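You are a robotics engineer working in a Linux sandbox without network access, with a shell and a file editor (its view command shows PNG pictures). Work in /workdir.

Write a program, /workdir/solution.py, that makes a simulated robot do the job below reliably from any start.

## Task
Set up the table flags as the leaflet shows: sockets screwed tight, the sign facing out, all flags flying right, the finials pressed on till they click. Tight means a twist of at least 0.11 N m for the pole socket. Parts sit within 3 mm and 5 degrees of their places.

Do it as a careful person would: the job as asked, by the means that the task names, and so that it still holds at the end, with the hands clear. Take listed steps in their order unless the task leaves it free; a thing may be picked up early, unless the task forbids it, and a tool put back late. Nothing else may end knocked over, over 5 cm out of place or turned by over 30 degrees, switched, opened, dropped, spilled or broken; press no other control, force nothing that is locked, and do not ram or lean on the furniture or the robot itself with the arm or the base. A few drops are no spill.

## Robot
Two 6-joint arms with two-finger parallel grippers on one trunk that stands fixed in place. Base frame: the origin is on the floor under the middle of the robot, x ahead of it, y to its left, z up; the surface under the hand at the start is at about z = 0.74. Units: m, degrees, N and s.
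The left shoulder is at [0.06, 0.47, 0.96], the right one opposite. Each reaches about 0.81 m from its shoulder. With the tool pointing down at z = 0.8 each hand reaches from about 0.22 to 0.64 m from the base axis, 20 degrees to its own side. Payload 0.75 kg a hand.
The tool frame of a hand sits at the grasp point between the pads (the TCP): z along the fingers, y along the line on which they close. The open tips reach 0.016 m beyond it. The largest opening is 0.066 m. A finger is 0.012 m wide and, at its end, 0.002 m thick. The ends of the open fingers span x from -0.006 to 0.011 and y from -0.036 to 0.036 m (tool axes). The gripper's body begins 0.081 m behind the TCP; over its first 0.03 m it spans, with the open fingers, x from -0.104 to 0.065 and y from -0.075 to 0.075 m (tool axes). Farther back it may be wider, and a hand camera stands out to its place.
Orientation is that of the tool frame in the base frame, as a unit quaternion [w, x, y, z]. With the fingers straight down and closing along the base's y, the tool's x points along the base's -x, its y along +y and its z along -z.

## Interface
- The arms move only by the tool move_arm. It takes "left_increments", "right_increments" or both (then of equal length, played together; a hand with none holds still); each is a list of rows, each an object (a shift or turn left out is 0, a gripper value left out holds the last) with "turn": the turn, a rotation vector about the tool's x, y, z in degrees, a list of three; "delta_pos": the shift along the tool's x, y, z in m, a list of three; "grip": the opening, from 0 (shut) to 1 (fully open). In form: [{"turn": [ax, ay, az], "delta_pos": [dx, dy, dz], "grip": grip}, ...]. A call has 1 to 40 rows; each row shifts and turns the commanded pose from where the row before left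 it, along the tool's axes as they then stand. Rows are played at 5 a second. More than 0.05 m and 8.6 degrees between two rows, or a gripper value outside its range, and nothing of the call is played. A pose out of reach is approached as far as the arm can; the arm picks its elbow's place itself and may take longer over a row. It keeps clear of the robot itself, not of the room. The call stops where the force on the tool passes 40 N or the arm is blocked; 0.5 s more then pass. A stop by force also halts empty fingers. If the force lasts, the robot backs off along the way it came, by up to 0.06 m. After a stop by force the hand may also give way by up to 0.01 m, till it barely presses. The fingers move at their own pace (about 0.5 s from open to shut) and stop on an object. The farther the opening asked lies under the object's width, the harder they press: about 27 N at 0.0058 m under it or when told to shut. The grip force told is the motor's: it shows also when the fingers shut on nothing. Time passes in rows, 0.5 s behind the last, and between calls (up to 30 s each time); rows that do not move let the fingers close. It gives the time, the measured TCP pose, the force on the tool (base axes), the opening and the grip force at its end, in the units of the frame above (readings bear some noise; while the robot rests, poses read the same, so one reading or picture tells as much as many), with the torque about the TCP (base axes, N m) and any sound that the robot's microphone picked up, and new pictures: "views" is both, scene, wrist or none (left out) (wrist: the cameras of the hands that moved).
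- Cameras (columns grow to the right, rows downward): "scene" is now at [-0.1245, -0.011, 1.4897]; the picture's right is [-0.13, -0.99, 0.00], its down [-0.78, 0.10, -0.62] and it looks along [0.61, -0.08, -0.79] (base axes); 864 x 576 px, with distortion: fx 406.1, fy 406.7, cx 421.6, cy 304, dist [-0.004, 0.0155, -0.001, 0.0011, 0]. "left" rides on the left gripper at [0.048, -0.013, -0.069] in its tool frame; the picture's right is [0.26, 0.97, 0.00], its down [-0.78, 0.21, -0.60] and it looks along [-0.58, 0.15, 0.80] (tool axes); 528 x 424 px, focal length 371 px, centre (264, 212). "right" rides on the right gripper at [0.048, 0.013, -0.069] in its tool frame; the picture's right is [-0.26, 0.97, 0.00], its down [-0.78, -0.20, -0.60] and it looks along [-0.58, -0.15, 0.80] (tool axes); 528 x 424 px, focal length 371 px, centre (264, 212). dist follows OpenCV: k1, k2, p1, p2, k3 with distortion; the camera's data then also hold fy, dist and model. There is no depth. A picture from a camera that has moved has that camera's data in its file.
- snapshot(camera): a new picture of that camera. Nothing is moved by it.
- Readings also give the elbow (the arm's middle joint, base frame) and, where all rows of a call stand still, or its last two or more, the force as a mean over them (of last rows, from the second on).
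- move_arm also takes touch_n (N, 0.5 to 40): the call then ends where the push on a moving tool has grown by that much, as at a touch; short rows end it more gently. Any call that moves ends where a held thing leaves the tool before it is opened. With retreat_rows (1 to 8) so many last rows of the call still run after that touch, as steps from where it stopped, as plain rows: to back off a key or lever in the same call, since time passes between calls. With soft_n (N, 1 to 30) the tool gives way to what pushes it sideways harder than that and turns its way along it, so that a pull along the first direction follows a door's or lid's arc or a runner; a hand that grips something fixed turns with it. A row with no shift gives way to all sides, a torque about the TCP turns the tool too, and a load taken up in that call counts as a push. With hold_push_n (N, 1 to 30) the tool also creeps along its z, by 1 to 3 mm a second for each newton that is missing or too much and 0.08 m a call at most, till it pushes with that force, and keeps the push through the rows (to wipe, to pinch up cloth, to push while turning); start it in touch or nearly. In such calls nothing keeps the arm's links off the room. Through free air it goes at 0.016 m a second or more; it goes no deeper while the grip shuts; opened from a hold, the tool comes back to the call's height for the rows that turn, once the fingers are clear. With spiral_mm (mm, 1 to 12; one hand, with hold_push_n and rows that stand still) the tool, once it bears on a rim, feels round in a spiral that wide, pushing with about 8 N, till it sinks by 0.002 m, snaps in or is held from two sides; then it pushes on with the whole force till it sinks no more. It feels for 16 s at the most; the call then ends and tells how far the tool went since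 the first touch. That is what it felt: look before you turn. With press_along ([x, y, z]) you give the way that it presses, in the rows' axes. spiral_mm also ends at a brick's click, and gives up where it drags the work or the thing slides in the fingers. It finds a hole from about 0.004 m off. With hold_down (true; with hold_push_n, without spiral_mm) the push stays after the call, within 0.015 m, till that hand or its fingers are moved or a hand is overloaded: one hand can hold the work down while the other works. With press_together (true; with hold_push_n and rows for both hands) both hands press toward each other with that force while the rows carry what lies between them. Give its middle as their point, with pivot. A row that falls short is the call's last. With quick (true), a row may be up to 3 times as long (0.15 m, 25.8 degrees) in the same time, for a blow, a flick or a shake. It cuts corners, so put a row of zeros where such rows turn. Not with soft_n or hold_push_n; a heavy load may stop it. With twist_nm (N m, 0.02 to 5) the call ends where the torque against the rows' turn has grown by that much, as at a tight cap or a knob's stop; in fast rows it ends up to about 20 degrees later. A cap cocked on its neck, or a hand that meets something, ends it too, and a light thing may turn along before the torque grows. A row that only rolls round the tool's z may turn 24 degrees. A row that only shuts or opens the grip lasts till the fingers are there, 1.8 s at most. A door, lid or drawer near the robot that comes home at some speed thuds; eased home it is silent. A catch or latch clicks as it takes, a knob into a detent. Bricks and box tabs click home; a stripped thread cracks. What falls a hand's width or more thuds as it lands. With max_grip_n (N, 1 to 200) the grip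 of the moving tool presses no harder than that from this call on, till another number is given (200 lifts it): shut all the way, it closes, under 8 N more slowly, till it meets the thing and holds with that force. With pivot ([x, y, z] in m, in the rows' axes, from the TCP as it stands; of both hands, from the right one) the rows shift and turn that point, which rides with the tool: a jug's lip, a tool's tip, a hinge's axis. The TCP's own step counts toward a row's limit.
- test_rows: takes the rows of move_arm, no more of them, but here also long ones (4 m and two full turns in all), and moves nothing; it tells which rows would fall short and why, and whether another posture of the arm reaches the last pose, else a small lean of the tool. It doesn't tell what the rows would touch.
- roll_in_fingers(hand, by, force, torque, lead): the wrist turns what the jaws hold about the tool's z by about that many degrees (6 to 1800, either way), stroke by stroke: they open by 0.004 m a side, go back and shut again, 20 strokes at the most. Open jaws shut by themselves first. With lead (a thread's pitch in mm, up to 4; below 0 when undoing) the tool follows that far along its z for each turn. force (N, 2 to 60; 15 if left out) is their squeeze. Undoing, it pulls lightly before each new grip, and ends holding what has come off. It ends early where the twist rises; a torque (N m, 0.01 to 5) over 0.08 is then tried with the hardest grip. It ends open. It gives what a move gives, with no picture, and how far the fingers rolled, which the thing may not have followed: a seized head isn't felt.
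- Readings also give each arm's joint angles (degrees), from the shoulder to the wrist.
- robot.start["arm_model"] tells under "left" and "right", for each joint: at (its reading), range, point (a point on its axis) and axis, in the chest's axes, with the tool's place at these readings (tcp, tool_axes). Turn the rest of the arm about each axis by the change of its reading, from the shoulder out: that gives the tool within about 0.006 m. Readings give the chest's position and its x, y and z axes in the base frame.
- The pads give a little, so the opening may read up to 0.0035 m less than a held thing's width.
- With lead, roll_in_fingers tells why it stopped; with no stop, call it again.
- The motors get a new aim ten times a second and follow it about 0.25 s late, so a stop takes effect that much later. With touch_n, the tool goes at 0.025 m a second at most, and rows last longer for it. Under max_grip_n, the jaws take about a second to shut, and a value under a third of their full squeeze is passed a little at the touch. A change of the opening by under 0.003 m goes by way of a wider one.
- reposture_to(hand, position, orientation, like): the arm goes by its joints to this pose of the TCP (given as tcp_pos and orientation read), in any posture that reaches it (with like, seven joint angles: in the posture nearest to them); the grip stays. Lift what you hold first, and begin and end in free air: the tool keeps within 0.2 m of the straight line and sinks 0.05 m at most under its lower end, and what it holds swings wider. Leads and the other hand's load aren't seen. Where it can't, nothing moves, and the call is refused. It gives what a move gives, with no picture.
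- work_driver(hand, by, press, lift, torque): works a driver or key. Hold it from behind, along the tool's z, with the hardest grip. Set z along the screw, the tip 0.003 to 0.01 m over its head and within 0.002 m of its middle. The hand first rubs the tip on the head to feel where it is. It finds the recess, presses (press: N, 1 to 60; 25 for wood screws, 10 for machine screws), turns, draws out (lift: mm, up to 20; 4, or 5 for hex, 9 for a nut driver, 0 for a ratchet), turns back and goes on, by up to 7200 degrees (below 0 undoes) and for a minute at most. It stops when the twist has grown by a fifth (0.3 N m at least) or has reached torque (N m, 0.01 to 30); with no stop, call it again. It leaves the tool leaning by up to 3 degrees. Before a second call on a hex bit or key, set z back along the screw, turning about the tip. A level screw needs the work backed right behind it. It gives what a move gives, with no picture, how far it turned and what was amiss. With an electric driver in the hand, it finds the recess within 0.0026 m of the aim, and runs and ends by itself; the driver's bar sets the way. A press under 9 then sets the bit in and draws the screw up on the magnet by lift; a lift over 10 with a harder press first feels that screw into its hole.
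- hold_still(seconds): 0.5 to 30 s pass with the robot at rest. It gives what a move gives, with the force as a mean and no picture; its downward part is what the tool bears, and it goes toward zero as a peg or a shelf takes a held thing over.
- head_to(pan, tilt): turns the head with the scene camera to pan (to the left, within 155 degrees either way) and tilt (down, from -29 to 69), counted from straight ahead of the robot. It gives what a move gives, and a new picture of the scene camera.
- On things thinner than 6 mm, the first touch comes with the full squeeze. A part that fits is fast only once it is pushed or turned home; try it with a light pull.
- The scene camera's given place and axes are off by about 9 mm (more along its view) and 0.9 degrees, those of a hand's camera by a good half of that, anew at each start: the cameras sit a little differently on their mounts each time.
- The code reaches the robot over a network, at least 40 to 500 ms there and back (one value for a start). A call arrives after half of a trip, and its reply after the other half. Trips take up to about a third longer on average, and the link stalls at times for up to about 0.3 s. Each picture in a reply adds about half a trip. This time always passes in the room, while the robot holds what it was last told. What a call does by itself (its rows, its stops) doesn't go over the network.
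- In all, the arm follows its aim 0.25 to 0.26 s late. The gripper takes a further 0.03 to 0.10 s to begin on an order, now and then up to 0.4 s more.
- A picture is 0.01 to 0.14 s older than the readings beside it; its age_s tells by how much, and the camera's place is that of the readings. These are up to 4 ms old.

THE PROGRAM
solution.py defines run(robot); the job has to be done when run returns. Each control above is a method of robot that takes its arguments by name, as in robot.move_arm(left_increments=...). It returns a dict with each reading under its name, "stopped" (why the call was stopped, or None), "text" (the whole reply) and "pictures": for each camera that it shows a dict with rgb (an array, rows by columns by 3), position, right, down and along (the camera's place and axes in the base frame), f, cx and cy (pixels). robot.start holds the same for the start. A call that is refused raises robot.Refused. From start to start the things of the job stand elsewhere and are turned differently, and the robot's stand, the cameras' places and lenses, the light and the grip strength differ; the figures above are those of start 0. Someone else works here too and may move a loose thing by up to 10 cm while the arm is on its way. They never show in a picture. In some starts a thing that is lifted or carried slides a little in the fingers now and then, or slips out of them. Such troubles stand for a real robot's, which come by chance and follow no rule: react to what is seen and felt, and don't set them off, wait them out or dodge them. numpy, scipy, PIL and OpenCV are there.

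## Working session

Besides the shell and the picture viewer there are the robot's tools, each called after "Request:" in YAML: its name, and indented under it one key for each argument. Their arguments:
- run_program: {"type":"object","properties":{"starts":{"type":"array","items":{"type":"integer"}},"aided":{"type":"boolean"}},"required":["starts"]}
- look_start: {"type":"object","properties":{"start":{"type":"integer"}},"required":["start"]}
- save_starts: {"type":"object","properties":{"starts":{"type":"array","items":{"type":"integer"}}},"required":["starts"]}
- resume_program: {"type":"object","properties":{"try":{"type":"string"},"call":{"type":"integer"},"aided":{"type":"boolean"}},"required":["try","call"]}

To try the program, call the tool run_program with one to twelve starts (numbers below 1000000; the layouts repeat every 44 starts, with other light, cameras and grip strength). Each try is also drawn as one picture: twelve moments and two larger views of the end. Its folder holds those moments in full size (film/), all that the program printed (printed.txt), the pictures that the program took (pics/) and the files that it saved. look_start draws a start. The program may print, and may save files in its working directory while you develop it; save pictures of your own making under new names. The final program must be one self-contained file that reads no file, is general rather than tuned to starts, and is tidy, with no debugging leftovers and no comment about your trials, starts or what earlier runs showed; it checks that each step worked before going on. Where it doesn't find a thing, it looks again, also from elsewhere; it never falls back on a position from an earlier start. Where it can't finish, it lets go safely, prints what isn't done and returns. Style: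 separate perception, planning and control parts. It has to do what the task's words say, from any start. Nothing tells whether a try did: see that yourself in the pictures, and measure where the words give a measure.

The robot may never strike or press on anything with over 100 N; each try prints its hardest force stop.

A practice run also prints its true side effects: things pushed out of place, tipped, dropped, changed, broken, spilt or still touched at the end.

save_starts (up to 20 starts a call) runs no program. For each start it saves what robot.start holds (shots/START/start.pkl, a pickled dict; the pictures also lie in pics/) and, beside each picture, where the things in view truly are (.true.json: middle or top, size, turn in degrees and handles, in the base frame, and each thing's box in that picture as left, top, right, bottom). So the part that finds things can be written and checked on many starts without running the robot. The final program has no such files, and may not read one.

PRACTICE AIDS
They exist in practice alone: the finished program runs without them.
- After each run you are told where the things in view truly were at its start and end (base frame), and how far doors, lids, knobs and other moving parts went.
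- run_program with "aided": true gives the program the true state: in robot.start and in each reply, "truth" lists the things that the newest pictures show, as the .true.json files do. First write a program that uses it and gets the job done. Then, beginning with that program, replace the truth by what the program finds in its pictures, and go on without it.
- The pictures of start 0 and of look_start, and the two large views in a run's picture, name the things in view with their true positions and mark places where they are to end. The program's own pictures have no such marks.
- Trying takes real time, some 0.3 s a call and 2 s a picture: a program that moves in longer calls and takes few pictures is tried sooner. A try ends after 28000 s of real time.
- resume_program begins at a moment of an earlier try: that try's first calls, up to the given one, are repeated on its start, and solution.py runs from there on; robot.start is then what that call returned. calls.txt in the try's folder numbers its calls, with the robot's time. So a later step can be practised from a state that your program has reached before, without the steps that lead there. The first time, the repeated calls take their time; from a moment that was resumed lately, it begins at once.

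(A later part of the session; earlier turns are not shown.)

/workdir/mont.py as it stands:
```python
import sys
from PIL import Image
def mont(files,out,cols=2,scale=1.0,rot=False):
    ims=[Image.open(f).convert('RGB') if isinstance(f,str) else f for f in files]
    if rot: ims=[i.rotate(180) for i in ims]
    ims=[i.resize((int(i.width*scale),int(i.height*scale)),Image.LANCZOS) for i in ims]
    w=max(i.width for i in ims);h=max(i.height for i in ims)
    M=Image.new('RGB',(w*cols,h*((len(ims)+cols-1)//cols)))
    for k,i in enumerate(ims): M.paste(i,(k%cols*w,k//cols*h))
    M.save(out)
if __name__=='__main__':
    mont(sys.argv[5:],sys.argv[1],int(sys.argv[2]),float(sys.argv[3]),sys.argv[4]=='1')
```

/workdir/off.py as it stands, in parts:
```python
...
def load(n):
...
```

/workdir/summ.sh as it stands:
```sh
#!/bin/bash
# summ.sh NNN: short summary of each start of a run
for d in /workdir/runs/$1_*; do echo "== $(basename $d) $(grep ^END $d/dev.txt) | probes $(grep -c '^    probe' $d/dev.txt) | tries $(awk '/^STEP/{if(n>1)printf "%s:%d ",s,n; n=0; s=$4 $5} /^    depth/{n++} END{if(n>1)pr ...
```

Request:
run_program:
  starts: [49,87,58,50,85,86,70,75,54,65,47,48]
  aided: true

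```text
start 49: the program ran to its end; ended at 1868 s after 1013 calls; force stops 0; side effects: none; picture: runs/031_start49/film.png
truly, at the start (base frame, m): flag pole middle [0.588, 0.08, 0.839], turned -90.0 degrees; teal flag middle [0.438, -0.467, 0.784], turned -90.0 degrees; flag pole middle [0.588, 0.142, 0.839], turned -90.0 degrees; orange flag middle [0.588, -0.468, 0.784], turned -90.0 degrees; flag pole middle [0.588, 0.204, 0.839], turned -90.0 degrees; purple flag middle [0.513, -0.468, 0.784], turned -90.0 degrees; welcome sign middle [0.403, -0.23, 0.766], turned -90.0 degrees; pole socket middle [0.462, 0.026, 0.77], turned 10.0 degrees; ball finial middle [0.338, 0.118, 0.763], turned 34.0 degrees; pole socket middle [0.483, 0.142, 0.77], turned -90.0 degrees; ball finial middle [0.333, 0.173, 0.763], turned -149.0 degrees; pole socket middle [0.509, 0.238, 0.77], turned 175.0 degrees; ball finial middle [0.423, 0.205, 0.763], turned 104.0 degrees; flag board middle [0.488, -0.15, 0.759], turned -90.0 degrees; flag plinth middle [0.548, -0.15, 0.765], turned -90.0 degrees
truly, at the end (base frame, m): flag pole middle [0.557, -0.28, 0.876], turned -109.0 degrees; teal flag middle [0.558, -0.083, 0.916], turned -91.0 degrees; flag pole middle [0.558, -0.155, 0.876], turned 102.0 degrees; orange flag middle [0.557, -0.209, 0.916], turned -92.0 degrees; flag pole middle [0.559, -0.03, 0.876], turned -151.0 degrees; purple flag middle [0.556, -0.334, 0.916], turned -91.0 degrees; welcome sign middle [0.514, -0.153, 0.788], turned -91.0 degrees; pole socket middle [0.557, -0.278, 0.792], turned -79.0 degrees; ball finial middle [0.557, -0.283, 0.973], turned -5.0 degrees; pole socket middle [0.558, -0.153, 0.792], turned -138.0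 degrees; ball finial middle [0.559, -0.158, 0.973], turned 171.0 degrees; pole socket middle [0.559, -0.028, 0.792], turned 96.0 degrees; ball finial middle [0.559, -0.032, 0.973], turned 5.0 degrees

start 87: the program ran to its end; ended at 1887 s after 1065 calls; force stops 0; side effects: none; picture: runs/031_start87/film.png
truly, at the start (base frame, m): flag pole middle [0.588, 0.13, 0.839], turned -90.0 degrees; teal flag middle [0.438, -0.417, 0.784], turned -90.0 degrees; flag pole middle [0.588, 0.192, 0.839], turned -90.0 degrees; orange flag middle [0.588, -0.418, 0.784], turned -90.0 degrees; flag pole middle [0.588, 0.254, 0.839], turned -90.0 degrees; purple flag middle [0.513, -0.418, 0.784], turned -90.0 degrees; welcome sign middle [0.403, -0.18, 0.766], turned -90.0 degrees; pole socket middle [0.527, 0.15, 0.77], turned -91.0 degrees; ball finial middle [0.444, 0.17, 0.763], turned 127.0 degrees; pole socket middle [0.483, 0.192, 0.77], turned -90.0 degrees; ball finial middle [0.315, 0.22, 0.751], turned -39.0 degrees; pole socket middle [0.485, 0.291, 0.77], turned -149.0 degrees; ball finial middle [0.467, 0.399, 0.754], turned 68.0 degrees; flag board middle [0.488, -0.1, 0.759], turned -90.0 degrees; flag plinth middle [0.548, -0.1, 0.765], turned -90.0 degrees
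truly, at the end (base frame, m): flag pole middle [0.56, -0.229, 0.876], turned 79.0 degrees; teal flag middle [0.56, -0.033, 0.915], turned -91.0 degrees; flag pole middle [0.561, -0.104, 0.876], turned 163.0 degrees; orange flag middle [0.56, -0.158, 0.916], turned -91.0 degrees; flag pole middle [0.561, 0.021, 0.876], turned -163.0 degrees; purple flag middle [0.559, -0.283, 0.916], turned -91.0 degrees; welcome sign middle [0.517, -0.102, 0.788], turned -90.0 degrees; pole socket middle [0.561, -0.227, 0.792], turned 139.0 degrees; ball finial middle [0.56, -0.232, 0.973], turned 67.0 degrees; pole socket middle [0.561, -0.102, 0.792], turned -167.0 degrees; ball finial middle [0.561, 0.018, 0.973], turned -85.0 degrees; pole socket middle [0.561, 0.023, 0.792], turned 137.0 degrees; ball finial middle [0.561, -0.107, 0.973], turned -42.0 degrees

start 58: the program ran to its end; ended at 2079 s after 1104 calls; force stops 0; side effects: none; picture: runs/031_start58/film.png
truly, at the start (base frame, m): flag pole middle [0.588, 0.23, 0.839], turned -90.0 degrees; teal flag middle [0.438, -0.317, 0.784], turned -90.0 degrees; flag pole middle [0.588, 0.292, 0.839], turned -90.0 degrees; orange flag middle [0.588, -0.318, 0.784], turned -90.0 degrees; flag pole middle [0.588, 0.354, 0.839], turned -90.0 degrees; purple flag middle [0.513, -0.318, 0.784], turned -90.0 degrees; welcome sign middle [0.403, -0.08, 0.766], turned -90.0 degrees; pole socket middle [0.536, 0.233, 0.77], turned -148.0 degrees; ball finial middle [0.421, 0.27, 0.763], turned -90.0 degrees; pole socket middle [0.554, 0.301, 0.77], turned -178.0 degrees; ball finial middle [0.357, 0.306, 0.763], turned -103.0 degrees; pole socket middle [0.541, 0.391, 0.77], turned 48.0 degrees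; ball finial middle [0.367, 0.369, 0.763], turned -75.0 degrees; flag board middle [0.488, 0.0, 0.759], turned -90.0 degrees; flag plinth middle [0.548, 0.0, 0.765], turned -90.0 degrees
truly, at the end (base frame, m): flag pole middle [0.561, -0.128, 0.876], turned -152.0 degrees; teal flag middle [0.56, 0.069, 0.916], turned -90.0 degrees; flag pole middle [0.561, -0.002, 0.876], turned -170.0 degrees; orange flag middle [0.562, -0.055, 0.916], turned -88.0 degrees; flag pole middle [0.561, 0.122, 0.876], turned -139.0 degrees; purple flag middle [0.561, -0.182, 0.915], turned -90.0 degrees; welcome sign middle [0.517, -0.001, 0.788], turned -90.0 degrees; pole socket middle [0.562, -0.125, 0.792], turned 178.0 degrees; ball finial middle [0.561, -0.131, 0.973], turned -169.0 degrees; pole socket middle [0.561, 0.0, 0.792], turned 112.0 degrees; ball finial middle [0.561, -0.004, 0.973], turned 158.0 degrees; pole socket middle [0.561, 0.125, 0.792], turned 10.0 degrees; ball finial middle [0.561, 0.119, 0.973], turned -145.0 degrees

start 50: the program ran to its end; ended at 1839 s after 1229 calls; force stops 0; side effects: none; picture: runs/031_start50/film.png
truly, at the start (base frame, m): flag pole middle [0.588, 0.18, 0.839], turned -90.0 degrees; teal flag middle [0.438, -0.367, 0.784], turned -90.0 degrees; flag pole middle [0.588, 0.242, 0.839], turned -90.0 degrees; orange flag middle [0.588, -0.368, 0.784], turned -90.0 degrees; flag pole middle [0.588, 0.304, 0.839], turned -90.0 degrees; purple flag middle [0.513, -0.368, 0.784], turned -90.0 degrees; welcome sign middle [0.403, -0.13, 0.766], turned -90.0 degrees; pole socket middle [0.461, 0.188, 0.77], turned 39.0 degrees; ball finial middle [0.33, 0.169, 0.763], turned 132.0 degrees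; pole socket middle [0.503, 0.263, 0.77], turned 42.0 degrees; ball finial middle [0.443, 0.232, 0.763], turned -23.0 degrees; pole socket middle [0.519, 0.317, 0.77], turned -113.0 degrees; ball finial middle [0.434, 0.29, 0.763], turned 32.0 degrees; flag board middle [0.488, -0.05, 0.759], turned -90.0 degrees; flag plinth middle [0.548, -0.05, 0.765], turned -90.0 degrees
truly, at the end (base frame, m): flag pole middle [0.559, -0.178, 0.876], turned 63.0 degrees; teal flag middle [0.561, 0.019, 0.916], turned -90.0 degrees; flag pole middle [0.56, -0.053, 0.876], turned 166.0 degrees; orange flag middle [0.56, -0.106, 0.916], turned -91.0 degrees; flag pole middle [0.561, 0.072, 0.876], turned -162.0 degrees; purple flag middle [0.559, -0.232, 0.915], turned -90.0 degrees; welcome sign middle [0.516, -0.051, 0.788], turned -91.0 degrees; pole socket middle [0.559, -0.176, 0.792], turned -27.0 degrees; ball finial middle [0.559, -0.182, 0.973], turned 111.0 degrees; pole socket middle [0.56, -0.051, 0.792], turned -92.0 degrees; ball finial middle [0.56, -0.055, 0.973], turned -33.0 degrees; pole socket middle [0.562, 0.074, 0.792], turned -115.0 degrees; ball finial middle [0.561, 0.07, 0.973], turned -48.0 degrees
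putting the left flag on: the flag does not go onto the pole
putting the left flag on: the flag does not go onto the pole

start 85: the program ran to its end; ended at 2888 s after 1684 calls; force stops 0; side effects: none; picture: runs/031_start85/film.png
truly, at the start (base frame, m): flag pole middle [0.538, 0.18, 0.839], turned -90.0 degrees; teal flag middle [0.388, -0.367, 0.784], turned -90.0 degrees; flag pole middle [0.538, 0.242, 0.839], turned -90.0 degrees; orange flag middle [0.538, -0.368, 0.784], turned -90.0 degrees; flag pole middle [0.538, 0.304, 0.839], turned -90.0 degrees; purple flag middle [0.463, -0.367, 0.784], turned -90.0 degrees; welcome sign middle [0.353, -0.13, 0.766], turned -90.0 degrees; pole socket middle [0.449, 0.146, 0.77], turned -25.0 degrees; ball finial middle [0.285, 0.214, 0.763], turned 170.0 degrees; pole socket middle [0.458, 0.244, 0.77], turned -24.0 degrees; ball finial middle [0.267, 0.284, 0.751], turned -37.0 degrees; pole socket middle [0.516, 0.41, 0.761], turned 145.0 degrees; ball finial middle [0.404, 0.307, 0.763], turned -143.0 degrees; flag board middle [0.438, -0.05, 0.759], turned -90.0 degrees; flag plinth middle [0.498, -0.05, 0.765], turned -90.0 degrees; flag leaflet middle [0.755, -0.032, 0.873], turned -82.0 degrees
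truly, at the end (base frame, m): flag pole middle [0.511, -0.174, 0.876], turned -123.0 degrees; teal flag middle [0.509, 0.023, 0.916], turned -91.0 degrees; flag pole middle [0.509, -0.049, 0.876], turned -163.0 degrees; orange flag middle [0.509, -0.103, 0.916], turned -90.0 degrees; flag pole middle [0.509, 0.077, 0.876], turned -123.0 degrees; purple flag middle [0.511, -0.228, 0.915], turned -89.0 degrees; welcome sign middle [0.466, -0.047, 0.788], turned -89.0 degrees; pole socket middle [0.511, -0.172, 0.792], turned -94.0 degrees; ball finial middle [0.511, -0.177, 0.973], turned 130.0 degrees; pole socket middle [0.509, -0.047, 0.792], turned -104.0 degrees; ball finial middle [0.51, 0.074, 0.973], turned -78.0 degrees; pole socket middle [0.508, 0.078, 0.792], turned 90.0 degrees; ball finial middle [0.508, -0.052, 0.973], turned 107.0 degrees
putting the left flag on: the flag does not go onto the pole
pressing the left finial on: the left arm was stopped: out of reach
pressing the left finial on: the finial does not go onto the mast

start 86: the program ran to its end; ended at 489 s after 301 calls; force stops 0; side effects: none; picture: runs/031_start86/film.png
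truly, at the start (base frame, m): flag pole middle [0.638, 0.18, 0.839], turned -90.0 degrees; teal flag middle [0.488, -0.367, 0.784], turned -90.0 degrees; flag pole middle [0.638, 0.242, 0.839], turned -90.0 degrees; orange flag middle [0.638, -0.368, 0.784], turned -90.0 degrees; flag pole middle [0.638, 0.304, 0.839], turned -90.0 degrees; purple flag middle [0.563, -0.368, 0.784], turned -90.0 degrees; welcome sign middle [0.453, -0.13, 0.766], turned -90.0 degrees; pole socket middle [0.509, 0.137, 0.77], turned 156.0 degrees; ball finial middle [0.364, 0.12, 0.748], turned 91.0 degrees; pole socket middle [0.533, 0.242, 0.77], turned -90.0 degrees; ball finial middle [0.38, 0.205, 0.763], turned -90.0 degrees; pole socket middle [0.517, 0.291, 0.77], turned -18.0 degrees; ball finial middle [0.469, 0.338, 0.763], turned 141.0 degrees; flag board middle [0.538, -0.05, 0.759], turned -90.0 degrees; flag plinth middle [0.598, -0.05, 0.765], turned -90.0 degrees
truly, at the end (base frame, m): flag pole middle [0.638, 0.18, 0.839], turned -90.0 degrees; teal flag middle [0.488, -0.368, 0.784], turned -90.0 degrees; flag pole middle [0.638, 0.242, 0.839], turned -90.0 degrees; orange flag middle [0.638, -0.368, 0.784], turned -90.0 degrees; flag pole middle [0.638, 0.304, 0.839], turned -90.0 degrees; purple flag middle [0.563, -0.368, 0.784], turned -90.0 degrees; welcome sign middle [0.453, -0.13, 0.766], turned -90.0 degrees; pole socket middle [0.611, -0.176, 0.792], turned 106.0 degrees; ball finial middle [0.363, 0.12, 0.748], turned 92.0 degrees; pole socket middle [0.611, -0.051, 0.795], turned 145.0 degrees; ball finial middle [0.38, 0.205, 0.763], turned -90.0 degrees; pole socket middle [0.517, 0.291, 0.77], turned -18.0 degrees; ball finial middle [0.469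, 0.338, 0.763], turned 141.0 degrees
putting the middle socket on: the socket is not where it was
screwing the middle socket tight: the right hand has no free way
screwing the middle socket tight: the right hand has no free way
screwing the middle socket tight: the right hand has no free way
screwing the middle socket tight: the right hand has no free way
screwing the middle socket tight: the right hand has no free way
FAILED screwing the middle socket tight

start 70: the program ran to its end; ended at 1656 s after 950 calls; force stops 0; side effects: none; picture: runs/031_start70/film.png
truly, at the start (base frame, m): flag pole middle [0.538, 0.28, 0.839], turned -90.0 degrees; teal flag middle [0.388, -0.267, 0.784], turned -90.0 degrees; flag pole middle [0.538, 0.342, 0.839], turned -90.0 degrees; orange flag middle [0.538, -0.268, 0.784], turned -90.0 degrees; flag pole middle [0.538, 0.404, 0.839], turned -90.0 degrees; purple flag middle [0.463, -0.267, 0.784], turned -90.0 degrees; welcome sign middle [0.353, -0.03, 0.766], turned -90.0 degrees; pole socket middle [0.456, 0.244, 0.77], turned 45.0 degrees; ball finial middle [0.341, 0.238, 0.763], turned 33.0 degrees; pole socket middle [0.485, 0.328, 0.77], turned 33.0 degrees; ball finial middle [0.305, 0.297, 0.763], turned 139.0 degrees; pole socket middle [0.423, 0.498, 0.752], turned 2.0 degrees; ball finial middle [0.328, 0.385, 0.763], turned -169.0 degrees; flag board middle [0.438, 0.05, 0.759], turned -90.0 degrees; flag plinth middle [0.498, 0.05, 0.765], turned -90.0 degrees
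truly, at the end (base frame, m): flag pole middle [0.511, -0.078, 0.876], turned -164.0 degrees; teal flag middle [0.512, 0.12, 0.916], turned -89.0 degrees; flag pole middle [0.512, 0.047, 0.876], turned -127.0 degrees; orange flag middle [0.511, -0.007, 0.916], turned -91.0 degrees; flag pole middle [0.512, 0.173, 0.876], turned -123.0 degrees; purple flag middle [0.511, -0.131, 0.916], turned -90.0 degrees; welcome sign middle [0.468, 0.049, 0.788], turned -90.0 degrees; pole socket middle [0.511, -0.075, 0.792], turned 76.0 degrees; ball finial middle [0.511, -0.081, 0.973], turned 112.0 degrees; pole socket middle [0.511, 0.05, 0.792], turned -37.0 degrees; ball finial middle [0.512, 0.044, 0.973], turned -160.0 degrees; pole socket middle [0.512, 0.175, 0.792], turned -44.0 degrees; ball finial middle [0.512, 0.171, 0.973], turned 100.0 degrees; white lead middle [0.544, -0.54, 0.743]

start 75: the program ran to its end; ended at 1622 s after 1005 calls; force stops 0; side effects: none; picture: runs/031_start75/film.png
truly, at the start (base frame, m): flag pole middle [0.538, 0.13, 0.839], turned -90.0 degrees; teal flag middle [0.388, -0.417, 0.784], turned -90.0 degrees; flag pole middle [0.538, 0.192, 0.839], turned -90.0 degrees; orange flag middle [0.538, -0.418, 0.784], turned -90.0 degrees; flag pole middle [0.538, 0.254, 0.839], turned -90.0 degrees; purple flag middle [0.463, -0.417, 0.784], turned -90.0 degrees; welcome sign middle [0.353, -0.18, 0.766], turned -90.0 degrees; pole socket middle [0.411, 0.112, 0.77], turned 147.0 degrees; ball finial middle [0.364, 0.101, 0.763], turned 154.0 degrees; pole socket middle [0.458, 0.183, 0.77], turned 93.0 degrees; ball finial middle [0.263, 0.239, 0.748], turned 86.0 degrees; pole socket middle [0.471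, 0.261, 0.77], turned -102.0 degrees; ball finial middle [0.327, 0.288, 0.763], turned 57.0 degrees; flag board middle [0.438, -0.1, 0.759], turned -90.0 degrees; flag plinth middle [0.498, -0.1, 0.765], turned -90.0 degrees
truly, at the end (base frame, m): flag pole middle [0.511, -0.228, 0.876], turned -124.0 degrees; teal flag middle [0.51, -0.031, 0.916], turned -90.0 degrees; flag pole middle [0.511, -0.102, 0.876], turned -178.0 degrees; orange flag middle [0.512, -0.155, 0.916], turned -89.0 degrees; flag pole middle [0.51, 0.023, 0.876], turned -86.0 degrees; purple flag middle [0.511, -0.281, 0.915], turned -90.0 degrees; welcome sign middle [0.466, -0.101, 0.788], turned -90.0 degrees; pole socket middle [0.511, -0.225, 0.792], turned 176.0 degrees; ball finial middle [0.511, -0.231, 0.973], turned 125.0 degrees; pole socket middle [0.51, -0.1, 0.792], turned -17.0 degrees; ball finial middle [0.509, 0.02, 0.973], turned 105.0 degrees; pole socket middle [0.51, 0.025, 0.792], turned -82.0 degrees; ball finial middle [0.511, -0.104, 0.973], turned 137.0 degrees

start 54: the program ran to its end; ended at 1494 s after 944 calls; force stops 0; side effects: none; picture: runs/031_start54/film.png
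truly, at the start (base frame, m): flag pole middle [0.438, 0.23, 0.839], turned -90.0 degrees; teal flag middle [0.288, -0.317, 0.784], turned -90.0 degrees; flag pole middle [0.438, 0.292, 0.839], turned -90.0 degrees; orange flag middle [0.438, -0.317, 0.784], turned -90.0 degrees; flag pole middle [0.438, 0.354, 0.839], turned -90.0 degrees; purple flag middle [0.363, -0.317, 0.784], turned -90.0 degrees; welcome sign middle [0.253, -0.08, 0.766], turned -90.0 degrees; pole socket middle [0.309, 0.194, 0.77], turned 95.0 degrees; ball finial middle [0.225, 0.253, 0.763], turned 40.0 degrees; pole socket middle [0.39, 0.323, 0.77], turned 72.0 degrees; ball finial middle [0.217, 0.309, 0.763], turned 5.0 degrees; pole socket middle [0.379, 0.398, 0.77], turned 121.0 degrees; ball finial middle [0.289, 0.346, 0.763], turned -107.0 degrees; flag plinth middle [0.398, 0.0, 0.765], turned -90.0 degrees; flag board middle [0.338, 0.0, 0.759], turned -90.0 degrees; flag leaflet middle [0.659, -0.048, 0.873], turned -101.0 degrees
truly, at the end (base frame, m): flag pole middle [0.439, 0.23, 0.839], turned -90.0 degrees; teal flag middle [0.289, -0.317, 0.784], turned -90.0 degrees; flag pole middle [0.439, 0.292, 0.839], turned -90.0 degrees; orange flag middle [0.45, -0.316, 0.784], turned -77.0 degrees; flag pole middle [0.439, 0.354, 0.839], turned -90.0 degrees; purple flag middle [0.364, -0.317, 0.784], turned -90.0 degrees; welcome sign middle [0.375, 0.001, 0.779], turned -90.0 degrees; pole socket middle [0.412, -0.12, 0.792], turned 125.0 degrees; ball finial middle [0.226, 0.253, 0.763], turned 40.0 degrees; pole socket middle [0.411, 0.005, 0.792], turned -86.0 degrees; ball finial middle [0.218, 0.309, 0.763], turned 5.0 degrees; pole socket middle [0.41,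 0.13, 0.792], turned 85.0 degrees; ball finial middle [0.29, 0.346, 0.763], turned -107.0 degrees; white lead middle [0.444, -0.59, 0.743]; white plug middle [0.535, -0.554, 0.747], turned -90.0 degrees
putting the sign in: the right arm was stopped: out of reach
putting the sign in: the sign did not stay on the slot
putting the sign in: no sign is to be found
putting the sign in: no sign is to be found
putting the sign in: no sign is to be found
FAILED putting the sign in

start 65: the program ran to its end; ended at 1812 s after 958 calls; force stops 0; side effects: none; picture: runs/031_start65/film.png
truly, at the start (base frame, m): flag pole middle [0.488, 0.08, 0.839], turned -90.0 degrees; teal flag middle [0.338, -0.467, 0.784], turned -90.0 degrees; flag pole middle [0.488, 0.142, 0.839], turned -90.0 degrees; orange flag middle [0.488, -0.467, 0.784], turned -90.0 degrees; flag pole middle [0.488, 0.204, 0.839], turned -90.0 degrees; purple flag middle [0.413, -0.467, 0.784], turned -90.0 degrees; welcome sign middle [0.303, -0.23, 0.766], turned -90.0 degrees; pole socket middle [0.368, 0.062, 0.77], turned 76.0 degrees; ball finial middle [0.249, 0.061, 0.763], turned -61.0 degrees; pole socket middle [0.429, 0.159, 0.77], turned 38.0 degrees; ball finial middle [0.251, 0.19, 0.763], turned 140.0 degrees; pole socket middle [0.369, 0.247, 0.77], turned 155.0 degrees; ball finial middle [0.305, 0.302, 0.754], turned 155.0 degrees; flag plinth middle [0.448, -0.15, 0.765], turned -90.0 degrees; flag board middle [0.388, -0.15, 0.759], turned -90.0 degrees; flag leaflet middle [0.671, -0.169, 0.873], turned -90.0 degrees
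truly, at the end (base frame, m): flag pole middle [0.46, -0.279, 0.876], turned -147.0 degrees; teal flag middle [0.46, -0.083, 0.916], turned -90.0 degrees; flag pole middle [0.461, -0.154, 0.876], turned -173.0 degrees; orange flag middle [0.46, -0.208, 0.915], turned -91.0 degrees; flag pole middle [0.46, -0.029, 0.876], turned 124.0 degrees; purple flag middle [0.462, -0.332, 0.916], turned -88.0 degrees; welcome sign middle [0.417, -0.152, 0.788], turned -90.0 degrees; pole socket middle [0.46, -0.276, 0.792], turned 7.0 degrees; ball finial middle [0.461, -0.281, 0.973], turned -170.0 degrees; pole socket middle [0.46, -0.151, 0.792], turned -53.0 degrees; ball finial middle [0.461, -0.157, 0.973], turned -131.0 degrees; pole socket middle [0.461, -0.026, 0.792], turned 94.0 degrees; ball finial middle [0.459, -0.032, 0.973], turned 45.0 degrees; flag board middle [0.388, -0.15, 0.759], turned -90.0 degrees; flag plinth middle [0.446, -0.151, 0.765], turned -90.0 degrees

start 47: the program ran to its end; ended at 271 s after 160 calls; force stops 0; side effects: none; picture: runs/031_start47/film.png
truly, at the start (base frame, m): flag pole middle [0.538, 0.28, 0.839], turned -90.0 degrees; teal flag middle [0.388, -0.267, 0.784], turned -90.0 degrees; flag pole middle [0.538, 0.342, 0.839], turned -90.0 degrees; orange flag middle [0.538, -0.268, 0.784], turned -90.0 degrees; flag pole middle [0.538, 0.404, 0.839], turned -90.0 degrees; purple flag middle [0.463, -0.267, 0.784], turned -90.0 degrees; welcome sign middle [0.353, -0.03, 0.766], turned -90.0 degrees; pole socket middle [0.449, 0.248, 0.77], turned 138.0 degrees; ball finial middle [0.258, 0.251, 0.754], turned -144.0 degrees; pole socket middle [0.436, 0.377, 0.77], turned -56.0 degrees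; ball finial middle [0.315, 0.396, 0.763], turned 81.0 degrees; pole socket middle [0.376, 0.428, 0.77], turned 134.0 degrees; ball finial middle [0.285, 0.44, 0.763], turned 33.0 degrees; flag board middle [0.438, 0.05, 0.759], turned -90.0 degrees; flag plinth middle [0.498, 0.05, 0.765], turned -90.0 degrees
truly, at the end (base frame, m): flag pole middle [0.538, 0.28, 0.839], turned -90.0 degrees; teal flag middle [0.388, -0.267, 0.784], turned -90.0 degrees; flag pole middle [0.538, 0.342, 0.839], turned -90.0 degrees; orange flag middle [0.538, -0.268, 0.784], turned -90.0 degrees; flag pole middle [0.538, 0.404, 0.839], turned -90.0 degrees; purple flag middle [0.463, -0.268, 0.784], turned -90.0 degrees; welcome sign middle [0.353, -0.03, 0.766], turned -90.0 degrees; pole socket middle [0.433, 0.323, 0.77], turned 138.0 degrees; ball finial middle [0.258, 0.251, 0.754], turned -144.0 degrees; pole socket middle [0.518, -0.163, 0.761], turned -4.0 degrees; ball finial middle [0.315, 0.396, 0.763], turned 81.0 degrees; pole socket middle [0.376, 0.428, 0.77], turned 134.0 degrees; ball finial middle [0.285, 0.44, 0.763], turned 33.0 degrees; white lead middle [0.544, -0.54, 0.743]
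finding the board: the right arm cannot follow a straight way
screwing the right socket tight: the fingers missed the socket
screwing the right socket tight: the fingers missed the socket
screwing the right socket tight: the fingers missed the socket
screwing the right socket tight: the fingers missed the socket
screwing the right socket tight: the fingers missed the socket
FAILED screwing the right socket tight

start 48: the program ran to its end; ended at 1246 s after 686 calls; force stops 1, the hardest at 40 N; side effects: none; picture: runs/031_start48/film.png
truly, at the start (base frame, m): flag pole middle [0.538, 0.23, 0.839], turned -90.0 degrees; teal flag middle [0.388, -0.317, 0.784], turned -90.0 degrees; flag pole middle [0.538, 0.292, 0.839], turned -90.0 degrees; orange flag middle [0.538, -0.317, 0.784], turned -90.0 degrees; flag pole middle [0.538, 0.354, 0.839], turned -90.0 degrees; purple flag middle [0.463, -0.317, 0.784], turned -90.0 degrees; welcome sign middle [0.353, -0.08, 0.766], turned -90.0 degrees; pole socket middle [0.433, 0.23, 0.77], turned -90.0 degrees; ball finial middle [0.318, 0.272, 0.763], turned 146.0 degrees; pole socket middle [0.446, 0.306, 0.77], turned -95.0 degrees; ball finial middle [0.378, 0.321, 0.763], turned -50.0 degrees; pole socket middle [0.536, 0.447, 0.761], turned -114.0 degrees; ball finial middle [0.407, 0.425, 0.748], turned 169.0 degrees; flag board middle [0.438, 0.0, 0.759], turned -90.0 degrees; flag plinth middle [0.498, 0.0, 0.765], turned -90.0 degrees; flag leaflet middle [0.731, 0.031, 0.873], turned -95.0 degrees
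truly, at the end (base frame, m): flag pole middle [0.539, 0.23, 0.839], turned -90.0 degrees; teal flag middle [0.389, -0.318, 0.784], turned -90.0 degrees; flag pole middle [0.539, 0.292, 0.839], turned -90.0 degrees; orange flag middle [0.551, -0.316, 0.784], turned -76.0 degrees; flag pole middle [0.538, 0.354, 0.839], turned -90.0 degrees; purple flag middle [0.464, -0.317, 0.784], turned -90.0 degrees; welcome sign middle [0.467, 0.005, 0.78], turned -90.0 degrees; pole socket middle [0.512, -0.123, 0.792], turned -105.0 degrees; ball finial middle [0.319, 0.272, 0.763], turned 146.0 degrees; pole socket middle [0.511, 0.002, 0.792], turned -174.0 degrees; ball finial middle [0.379, 0.321, 0.763], turned -50.0 degrees; pole socket middle [0.51, 0.127, 0.792], turned -158.0 degrees; ball finial middle [0.407, 0.425, 0.748], turned 166.0 degrees; white lead middle [0.544, -0.59, 0.743]
putting the right socket on: the socket is not where it was
putting the sign in: the sign did not stay on the slot
putting the sign in: no sign is to be found
putting the sign in: no sign is to be found
putting the sign in: the sign did not come along
putting the sign in: the right arm was stopped: stopped in row 16 (right hand): the force on the tool passed its limit at 40 N (the readings are from after the stop); the commanded pose is now the measured one
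FAILED putting the sign in
```

```bash
cd /workdir; ./summ.sh 031; cut -c1-210 runs/031_start47/dev.txt | sed -n 1,75p
```

```text
== 031_start47 END 160 271.1 | probes 0 | tries  | yaw 
== 031_start48 END 686 1246.1 | probes 2 | tries  | yaw 
== 031_start49 END 1013 1868.3 | probes 1 | tries rightsocket:2  | yaw -0.5 -1.0 0.2 
== 031_start50 END 1229 1838.6 | probes 1 | tries leftflag:6 leftflag:6  | yaw 0.5 -0.1 0.4 
== 031_start54 END 944 1493.7 | probes 12 | tries leftsocket:2  | yaw 
== 031_start58 END 1104 2078.8 | probes 1 | tries leftflag:4  | yaw -0.4 1.6 -0.7 
== 031_start65 END 957 1811.6 | probes 1 | tries  | yaw 1.2 -0.6 0.4 
== 031_start70 END 950 1656.2 | probes 1 | tries  | yaw -0.1 3.0 -0.4 0.6 
== 031_start75 END 1005 1622.2 | probes 1 | tries  | yaw -0.9 1.0 0.5 
== 031_start85 END 1684 2887.8 | probes 1 | tries leftflag:6 leftfinial:2 leftfinial:6 leftfinial:5  | yaw -4.1 0.6 -7.3 0.2 26.7 28.1 -1.7 
   [call 1566 t=2696.3] heard: pop
== 031_start86 END 301 489.1 | probes 0 | tries rightsocket:2  | yaw 
== 031_start87 END 1065 1887.0 | probes 2 | tries  | yaw -1.2 -0.8 -0.6 
STEP finding the board 0 0.0
SETBACK the right arm cannot follow a straight way
STEP finding the board 12 16.6
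stock po0 po0 po0 fl2 fl0 fl2 si1 so2 so2 so2 fi1 fi3 fi1 plinth []
left mount 0.78 [-0.4  3.2  3.8]
l look 2 c23 sup 0.65/484 inn [ 0.8 26.2 -3.1] 2.4
l look 3 c26 sup 0.69/515 inn [-0.5  0.1  2. ] 0.2
l look 4 c29 sup 0.78/528 inn [ 0.6 -0.   1.3] 0.6
right mount 0.79 [ 2.2 -1.9 -1.6]
r look 5 c38 sup 0.94/661 inn [-10.8   5.   -0.4] 4.4
r look 6 c41 sup 0.82/609 inn [-0.5  0.9 -0.2] 0.5
r look 7 c44 sup 0.94/527 inn [ 0.4  0.2 -0. ] 0.1
STEP putting the right socket on 46 71.7
stock po0 po0 po0 fl2 fl4 fl1 si0 so0 so2 so2 fi2 fi3 fi2 plinth []
l look 9 c50 sup 0.47/144 inn [-2.2  1.3  0.1] 0.2
    identify socket 0.01/114 c [ 10.6 195.  763.1] tilt 91.1 T [ -5 273 770] 138 0
l look 10 c54 sup 0.00/0 inn [0.1 0.1 0.1] 0.0
    identify socket 0.94/113 c [ -5.3 349.7 771.1] tilt 0.1 T [ -2 327 770] -56 0
plan socket 2.1 left False
l look 11 c58 sup 0.39/86 inn [-0.1  0.1 -0.2] 0.0
    find socket 0.80/124 moved [ 0.3  3.6 -0.6] c [ -5.1 353.4 769.4] tilt 0.5 T [ -2 327 770] -56 0
l look 12 c60 sup 0.43/79 inn [ 0.1 -0.3  0.4] 0.1
    find socket 0.79/161 moved [ 0.5 -0.6 -0.3] c [ -4.5 352.8 769. ] tilt 0.5 T [ -2 327 770] -56 0
    opening 17.8 32.9
l look 13 c65 sup 0.95/49 inn [-3.8 -1.   0.1] 1.0 held 0.66/152 pad [ 0.4 -0.4 28.6] c [ -7.7 350.  805.9] tilt 2.1 T [ -3 326 805] -56 0
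plan socket 0.0 left False
l look 14 c70 sup 0.73/74 inn [ 3.  -0.8  0.5] 0.3 held 0.79/155 pad [ 0.  -0.  30.9] c [  73.2 -125.8  809.1] tilt 2.0 T [  74 -151  809] 13 2
l look 15 c73 sup 0.74/75 inn [-0.3  0.3  0.3] 0.2 held 0.80/155 pad [-0.   0.  30.9] c [  73.8 -125.7  809. ] tilt 2.2 T [  75 -151  809] 13 2
    aim step [-0.5  0.  -0. ] [ 0.2 -0.   0. ] miss [-0.7 -1.4  7.1] [-1.3  1.9 69.2] sd [1.5 1.6 0.9]
r look 16 c74 sup 0.73/143 inn [ 0.7  2.  -1.8] 0.8
    find socket 0.36/89 moved [ 8.5 -3.9  0.1] c [  82.8 -129.9  809.3] tilt 3.0 T [  75 -151  808] 13 2
    aim step [-9.6 -2.7  4.3] [-0.4 -1.2 -0.3] miss [9.  1.3 2.7] [-0.2  2.8 69.2] sd [0.5 1.  0.5]
l look 17 c81 sup 0.69/71 inn [-0.3 -0.  -0.1] 0.1 held 0.80/154 pad [-0.1  0.  30.9] c [  63.4 -129.7  809.3] tilt 1.4 T [  64 -155  809] 12 1
    aim step [ 2.4  1.5 -0.8] [ 0.1  0.8 -0.2] miss [-3.2 -3.8  3.6] [-0.8 -0.2 68.8] sd [0.9 1.  0.6]
r look 18 c82 sup 0.72/144 inn [-0.5  0.1  0.5] 0.2
    find socket 0.47/84 moved [ 2.6 -1.6 -2.4] c [  73.  -130.1  803.1] tilt 1.5 T [  64 -155  809] 13 1
    aim step [-2.3  1.9  1.6] [-0.1  0.4 -0. ] miss [-0.8 -5.6  1.9] [-1.  -0.6 68.8] sd [0.4 0.8 0.4]
l look 19 c84 sup 0.65/80 inn [-0.1  0.1 -0.1] 0.0 held 0.80/153 pad [-0.   0.  30.9] c [  64.2 -123.9  808.7] tilt 0.7 T [  65 -149  808] 13 1
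    aim step [ 1.4  0.5 -1.2] [ 0.2  0.3 -0.2] miss [-1.9 -0.4  2.5] [-0.6 -0.2 69.1] sd [0.7 0.8 0.5]
r look 20 c85 sup 0.75/150 inn [-0.1  0.   0.2] 0.1
    find socket 0.47/84 moved [ 0.5 -0.6 -1.2] c [  72.7 -126.1  803.2] tilt 0.2 T [  65 -149  809] 13 1
    aim step [-0.6  0.9  0.6] [-0.2 -0.3  0. ] miss [-1.3 -1.3  1.9] [-0.2 -0.  69.1] sd [0.4 0.7 0.4]
l look 21 c87 sup 0.64/80 inn [-0.6 -0.  -0. ] 0.1 held 0.81/153 pad [-0.   0.  30.9] c [  65.2 -122.5  809.4] tilt 0.5 T [  66 -148  809] 13 1
    aim step [ 2.2 -0.4 -2. ] [ 0.3  0.2 -0.1] miss [-2.7  0.9  4.2] [-0.4 -0.3 69.4] sd [0.9 1.  0.6]
r look 22 c88 sup 0.75/151 inn [-0.1  0.2  0.1] 0.1
    find socket 0.49/85 moved [ 2.4 -1.4 -2. ] c [  73.7 -125.6  804.2] tilt 0.2 T [  66 -148  809] 13 1
    aim step [-2.3  1.7  1.4] [-0.2 -0.2 -0. ] miss [-0.4 -0.8  2.7] [-0.1 -0.3 69.4] sd [0.4 0.8 0.4]
      sink 0.0 [-0.3  0.5 -2.8] [-7.5 13.7  2.6]
      sink 0.0 [-0.2 -1.2 -6.7] [ 2.4 -4.7 -0.2]
      sink 0.0 [ -0.3  -0.4 -12. ] [ 2.5 -3.5  0. ]
    depth 12.0
l look 23 c95 sup 0.65/99 inn [ 1.4 -0.4  0. ] 0.4
    find socket 0.88/110 moved [-7.3  2.5 -3.8] c [  66.3 -122.6  792.2] tilt 1.0 T [  66 -147  792] 13 0
  seated socket [-7.3  2.5 -2.8] [ 0.1 -1.  -0.3]
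STEP screwing the right socket tight 95 149.0
arc right [-80.  75.] 20
r look 24 c100 sup 0.41/257 inn [-0.1  0.3 -0. ] 0.1
r look 25 c102 sup 0.33/292 inn [0.  0.1 0.2] 0.0
SETBACK the fingers missed the socket
STEP screwing the right socket tight 111 179.5
arc right [-80.  75.] 20
r look 26 c114 sup 0.49/272 inn [ 1.1 -0.5  1.2] 0.2
r look 27 c116 sup 0.44/283 inn [-0.4 -0.2  0. ] 0.0
SETBACK the fingers missed the socket
STEP screwing the right socket tight 123 202.6
arc right [-75.  75.] 20
r look 28 c126 sup 0.49/260 inn [-0.  -0.1 -0.2] 0.2
r look 29 c128 sup 0.44/284 inn [-0.8 -0.3 -0.2] 0.1
SETBACK the fingers missed the socket
STEP screwing the right socket tight 136 226.3
arc right [-75.  75.] 20
r look 30 c139 sup 0.50/282 inn [-0.1  0.   0.3] 0.2
r look 31 c141 sup 0.42/276 inn [-0.6 -0.1  0.3] 0.1
SETBACK the fingers missed the socket
STEP screwing the right socket tight 148 248.8
```

```bash
cd /workdir; python3 mont.py v/a.png 2 0.75 0 runs/031_start47/dbg/00{2,3,4}_*.jpg runs/031_start47/dbg/016_*.jpg; head -14 runs/031_start47/calls.txt | cut -c1-150; python3 - <<'E'
import pickle
s=pickle.load(open('shots/47/start.pkl','rb')); print(s['text'][:900])
E
```

```text
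1 1.2 s head_to
2 2.5 s reposture_to
3 3.9 s move_arm
4 4.8 s move_arm
5 6.2 s move_arm
6 7.6 s move_arm
7 8.6 s reposture_to
8 9.6 s move_arm
9 10.5 s reposture_to
10 11.8 s move_arm
11 15.6 s move_arm
12 16.6 s reposture_to
13 17.8 s head_to
14 19.2 s move_arm
time_s: 0.0
left_tcp_pos: [0.3677, 0.3535, 0.9983]
left_orientation: [-0.01, 0.001, 1.0, 0.004]
left_ft_force: [-0.5, 0.4, -0.4]
left_ft_torque: [-0.03, 0.0, -0.01]
left_opening: 0.0662
left_finger_force: 0.0
left_joint angles: [20.8, -3.7, 0.0, 106.3, 0.0, 78.6, 20.7]
left_elbow: [0.097, 0.4568, 1.2607]
right_tcp_pos: [0.3476, -0.0492, 0.9698]
right_orientation: [-0.007, -0.004, 1.0, -0.01]
right_ft_force: [-0.1, -1.4, -0.1]
right_ft_torque: [-0.01, 0.01, 0.01]
right_opening: 0.0659
right_finger_force: 0.1
right_joint angles: [55.6, 33.4, 0.0, 58.1, 0.0, 89.9, 55.1]
right_elbow: [0.1786, -0.2922, 1.1754]
chest position: [-0.0001, -0.0001, 0.9599]
chest axes: [[1.0, -0.0004, 0.0], [0.0004, 1.0, 0.0], [0.0, 0.0, 1.0]]
head pan, tilt: [-3.8, 54.5]
```

View /workdir/v/a.png

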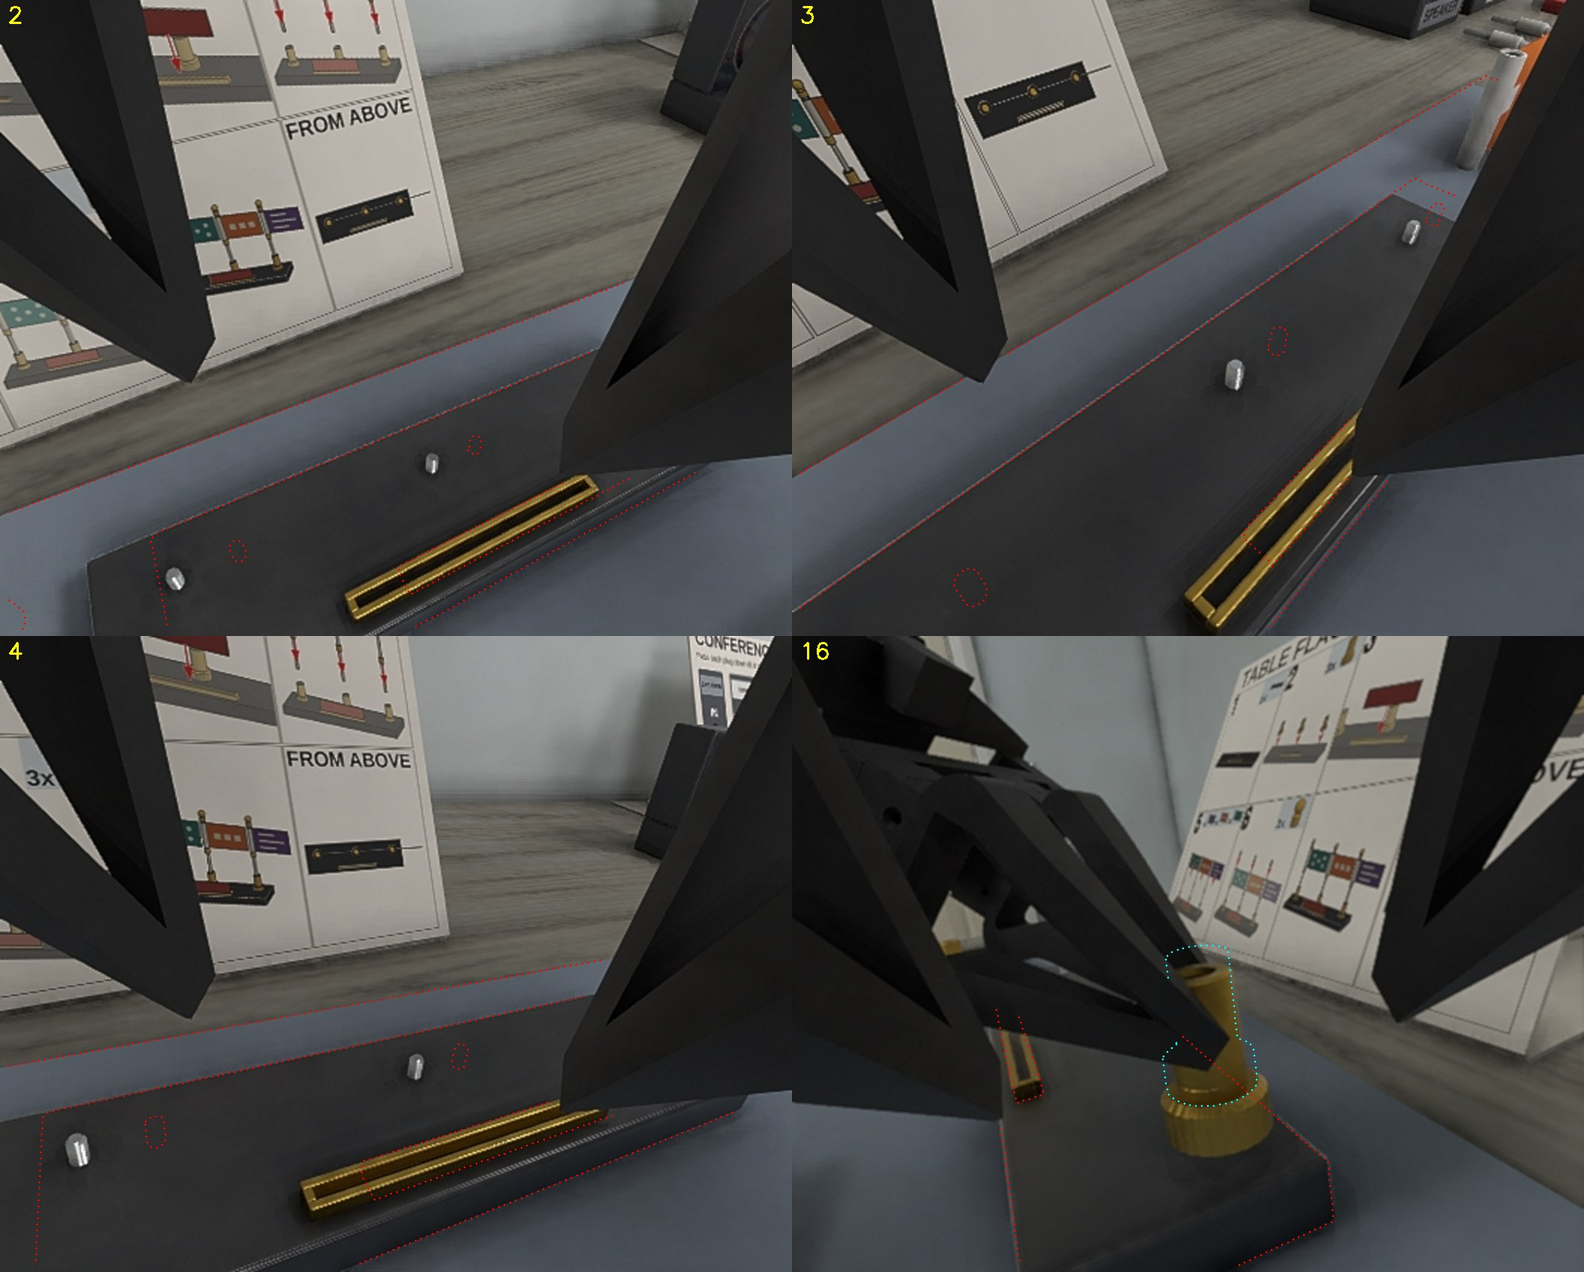

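```bash
cd /workdir; for d in runs/031_* runs/028_*; do echo -n "$(basename $d): "; grep -E '^[lr] look [0-9] c' $d/dev.txt | head -6 | awk '{printf "%s ",$6}'; echo -n " | "; awk '/^STEP/{s=$5} /^    depth/{if(s=="socket")printf "%s ",$2} /seated socket/{printf "%s ",$0}' $d/dev.txt | sed -E 's/seated socket//g; s/\] \[[^]]*\]/]/g; s/ +/ /g'; echo; done; python3 - <<'E'
import pickle,json,numpy as np
z=[];L=[]
for n in range(48):
    s=pickle.load(open(f'shots/{n}/start.pkl','rb')); z.append((s['left_tcp_pos'][2],s['right_tcp_pos'][2]))
    T=json.load(open(f'shots/{n}/pics/000_scene.true.json'))['things']; B=np.array([t for t in T if t['name']=='flag board'][0]['centre'])
    for t in T:
        if 'flag leaflet' in t['name']: L.append((n,*(np.array(t['centre'])-B)[:2].round(3),t['yaw'],t['size']))
print(np.min(z,0),np.max(z,0)); print(len(L)); [print(*l) for l in L[:14]]
E
```

```text
031_start47: 0.65/484 0.69/515 0.78/528 0.94/661 0.82/609 0.94/527  | 12.0 [-7.3 2.5 -2.8] 
031_start48: 0.94/617 0.83/569 0.92/586 0.91/591 0.82/558 0.94/542  | 6.6 [-0.3 -1.3 1.6] 6.5 [-1.4 2.1 2.3] 6.4 [-0.6 0.7 1.6] 
031_start49: 0.92/494 0.91/441 0.92/524 0.95/559 0.83/727 0.96/511  | 1.5 6.7 [-1.1 -0.2 1.6] 5.8 [-0.5 -0.6 2.3] 6.9 [-1. 1.1 1.4] 
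031_start50: 0.91/584 0.86/537 0.92/545 0.87/548 0.82/494 0.92/547  | 6.3 [-0.8 -0.7 1.7] 6.5 [-0.4 1.3 0.8] 6.6 [-0.6 2.5 1.6] 
031_start54: 0.91/523 0.74/646 0.90/510 0.92/599 0.76/717 0.88/538  | 6.0 [ 0.6 -3.5 2.2] 6.3 [-0.8 0.8 1.9] 1.4 6.6 [0.1 0.8 2.4] 
031_start58: 0.94/592 0.81/487 0.95/573 0.96/541 0.80/689 0.95/536  | 6.9 [-0.2 -0.4 1.3] 6.5 [-0.5 0.3 0.9] 6.4 [-0.7 0.9 1.8] 
031_start65: 0.95/550 0.91/463 0.95/555 0.95/562 0.86/659 0.96/581  | 6.9 [-1.2 0.2 1.9] 6.6 [-0.3 1.1 0.5] 6.4 [-0.8 1.8 1.7] 
031_start70: 0.86/641 0.79/625 0.86/556 0.95/623 0.84/573 0.93/571  | 6.9 [-0.9 0.9 1.5] 6.7 [-0.7 0.9 1.6] 6.5 [-0.5 -0.3 0. ] 
031_start75: 0.96/583 0.82/461 0.93/572 0.94/521 0.82/732 0.94/526  | 7.1 [-0.6 -3.7 1.6] 6.4 [-0.6 1.4 1. ] 6.9 [-0.9 1.4 1.5] 
031_start85: 0.92/605 0.85/491 0.94/546 0.93/581 0.80/719 0.94/555  | 6.3 [-0.5 -0.5 1.9] 6.9 [-1.4 1.3 1.7] 6.2 [-0.1 0.8 1.5] 
031_start86: 0.93/560 0.89/538 0.97/550 0.97/608 0.85/496 0.95/572  | 1.2 6.6 [-0.7 -0.7 1.1] 6.6 [-0.8 -0.2 1. ] 
031_start87: 0.94/607 0.92/496 0.94/575 0.94/590 0.84/654 0.95/472  | 5.7 [0.1 0.2 1.9] 6.5 [-1.1 -0.4 2.2] 6.7 [-0.9 1.5 1.4] 
028_start11: 0.91/583 0.83/471 0.89/599 0.93/619 0.83/659 0.95/560  | 6.7 [-0.8 1.1 1. ] 5.7 [-0.1 -0.2 2.3] 6.9 [-0.9 2.4 1.8] 
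028_start14: 0.91/641 0.93/506 0.93/581 0.94/617 0.83/627 0.94/575  | 6.2 [-0.7 -1.1 1.4] 6.2 [-1. 0.7 1.2] 6.2 [-0.7 1. 1.5] 
028_start16: 0.93/540 0.90/494 0.91/603 0.90/573 0.78/722 0.95/547  | 6.1 [-1.2 -0. 2.8] 5.4 [-0.8 -0.5 3.6] 6.9 [-1.2 0.6 1. ] 
028_start29: 0.92/589 0.86/535 0.93/548 0.89/609 0.82/677 0.94/547  | 7.3 [-0.8 -0.7 1.5] 7.0 [-1. 0.8 1.2] 6.3 [-0.5 0.9 1.6] 
028_start43: 0.87/573 0.91/434 0.89/496 0.94/624 0.83/681 0.94/515  | 6.5 [0. 0.2 1.9] 6.5 [-0.5 -0.2 1.7] 6.4 [-0.4 2.6 1. ] 
028_start5: 0.95/516 0.90/538 0.91/563 0.96/655 0.85/511 0.96/538  | 6.2 [-1.2 -0.3 1.6] 6.2 [-1.1 -0.8 1.7] 6.7 [-0.5 0.6 1.2] 
028_start6: 0.91/652 0.85/486 0.93/568 0.94/597 0.85/561 0.93/527  | 6.4 [-0.5 -0.9 0.9] 6.4 [-0.7 1.8 1. ] -5.6 -0.4 -5.8 -2.2 -4.5 6.7 [-0.7 2.1 1.9] 
028_start8: 0.94/559 0.86/496 0.95/506 0.91/576 0.79/720 0.95/529  | 6.6 [-0.7 -0.8 1.5] 6.6 [-0.9 -0.5 1.2] 6.6 [-1. 1.1 1.4] 
[0.9708 0.9689] [1.0991 1.0987]
25
2 0.324 0.052 -82.0 [0.42, 0.193, 0.265]
3 0.31 0.098 -86.0 [0.42, 0.193, 0.265]
4 0.293 0.031 -95.0 [0.42, 0.193, 0.265]
10 0.321 -0.048 -101.0 [0.42, 0.193, 0.265]
12 0.32 -0.052 -83.0 [0.42, 0.193, 0.265]
13 0.303 0.105 -92.0 [0.42, 0.193, 0.265]
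15 0.322 0.056 -97.0 [0.42, 0.193, 0.265]
17 0.28 0.067 -90.0 [0.42, 0.193, 0.265]
18 0.303 0.037 -91.0 [0.42, 0.193, 0.265]
20 0.324 -0.015 -80.0 [0.42, 0.193, 0.265]
21 0.283 -0.019 -90.0 [0.42, 0.193, 0.265]
23 0.325 0.04 -83.0 [0.42, 0.193, 0.265]
24 0.3 0.029 -96.0 [0.42, 0.193, 0.265]
25 0.303 -0.048 -94.0 [0.42, 0.193, 0.265]
```

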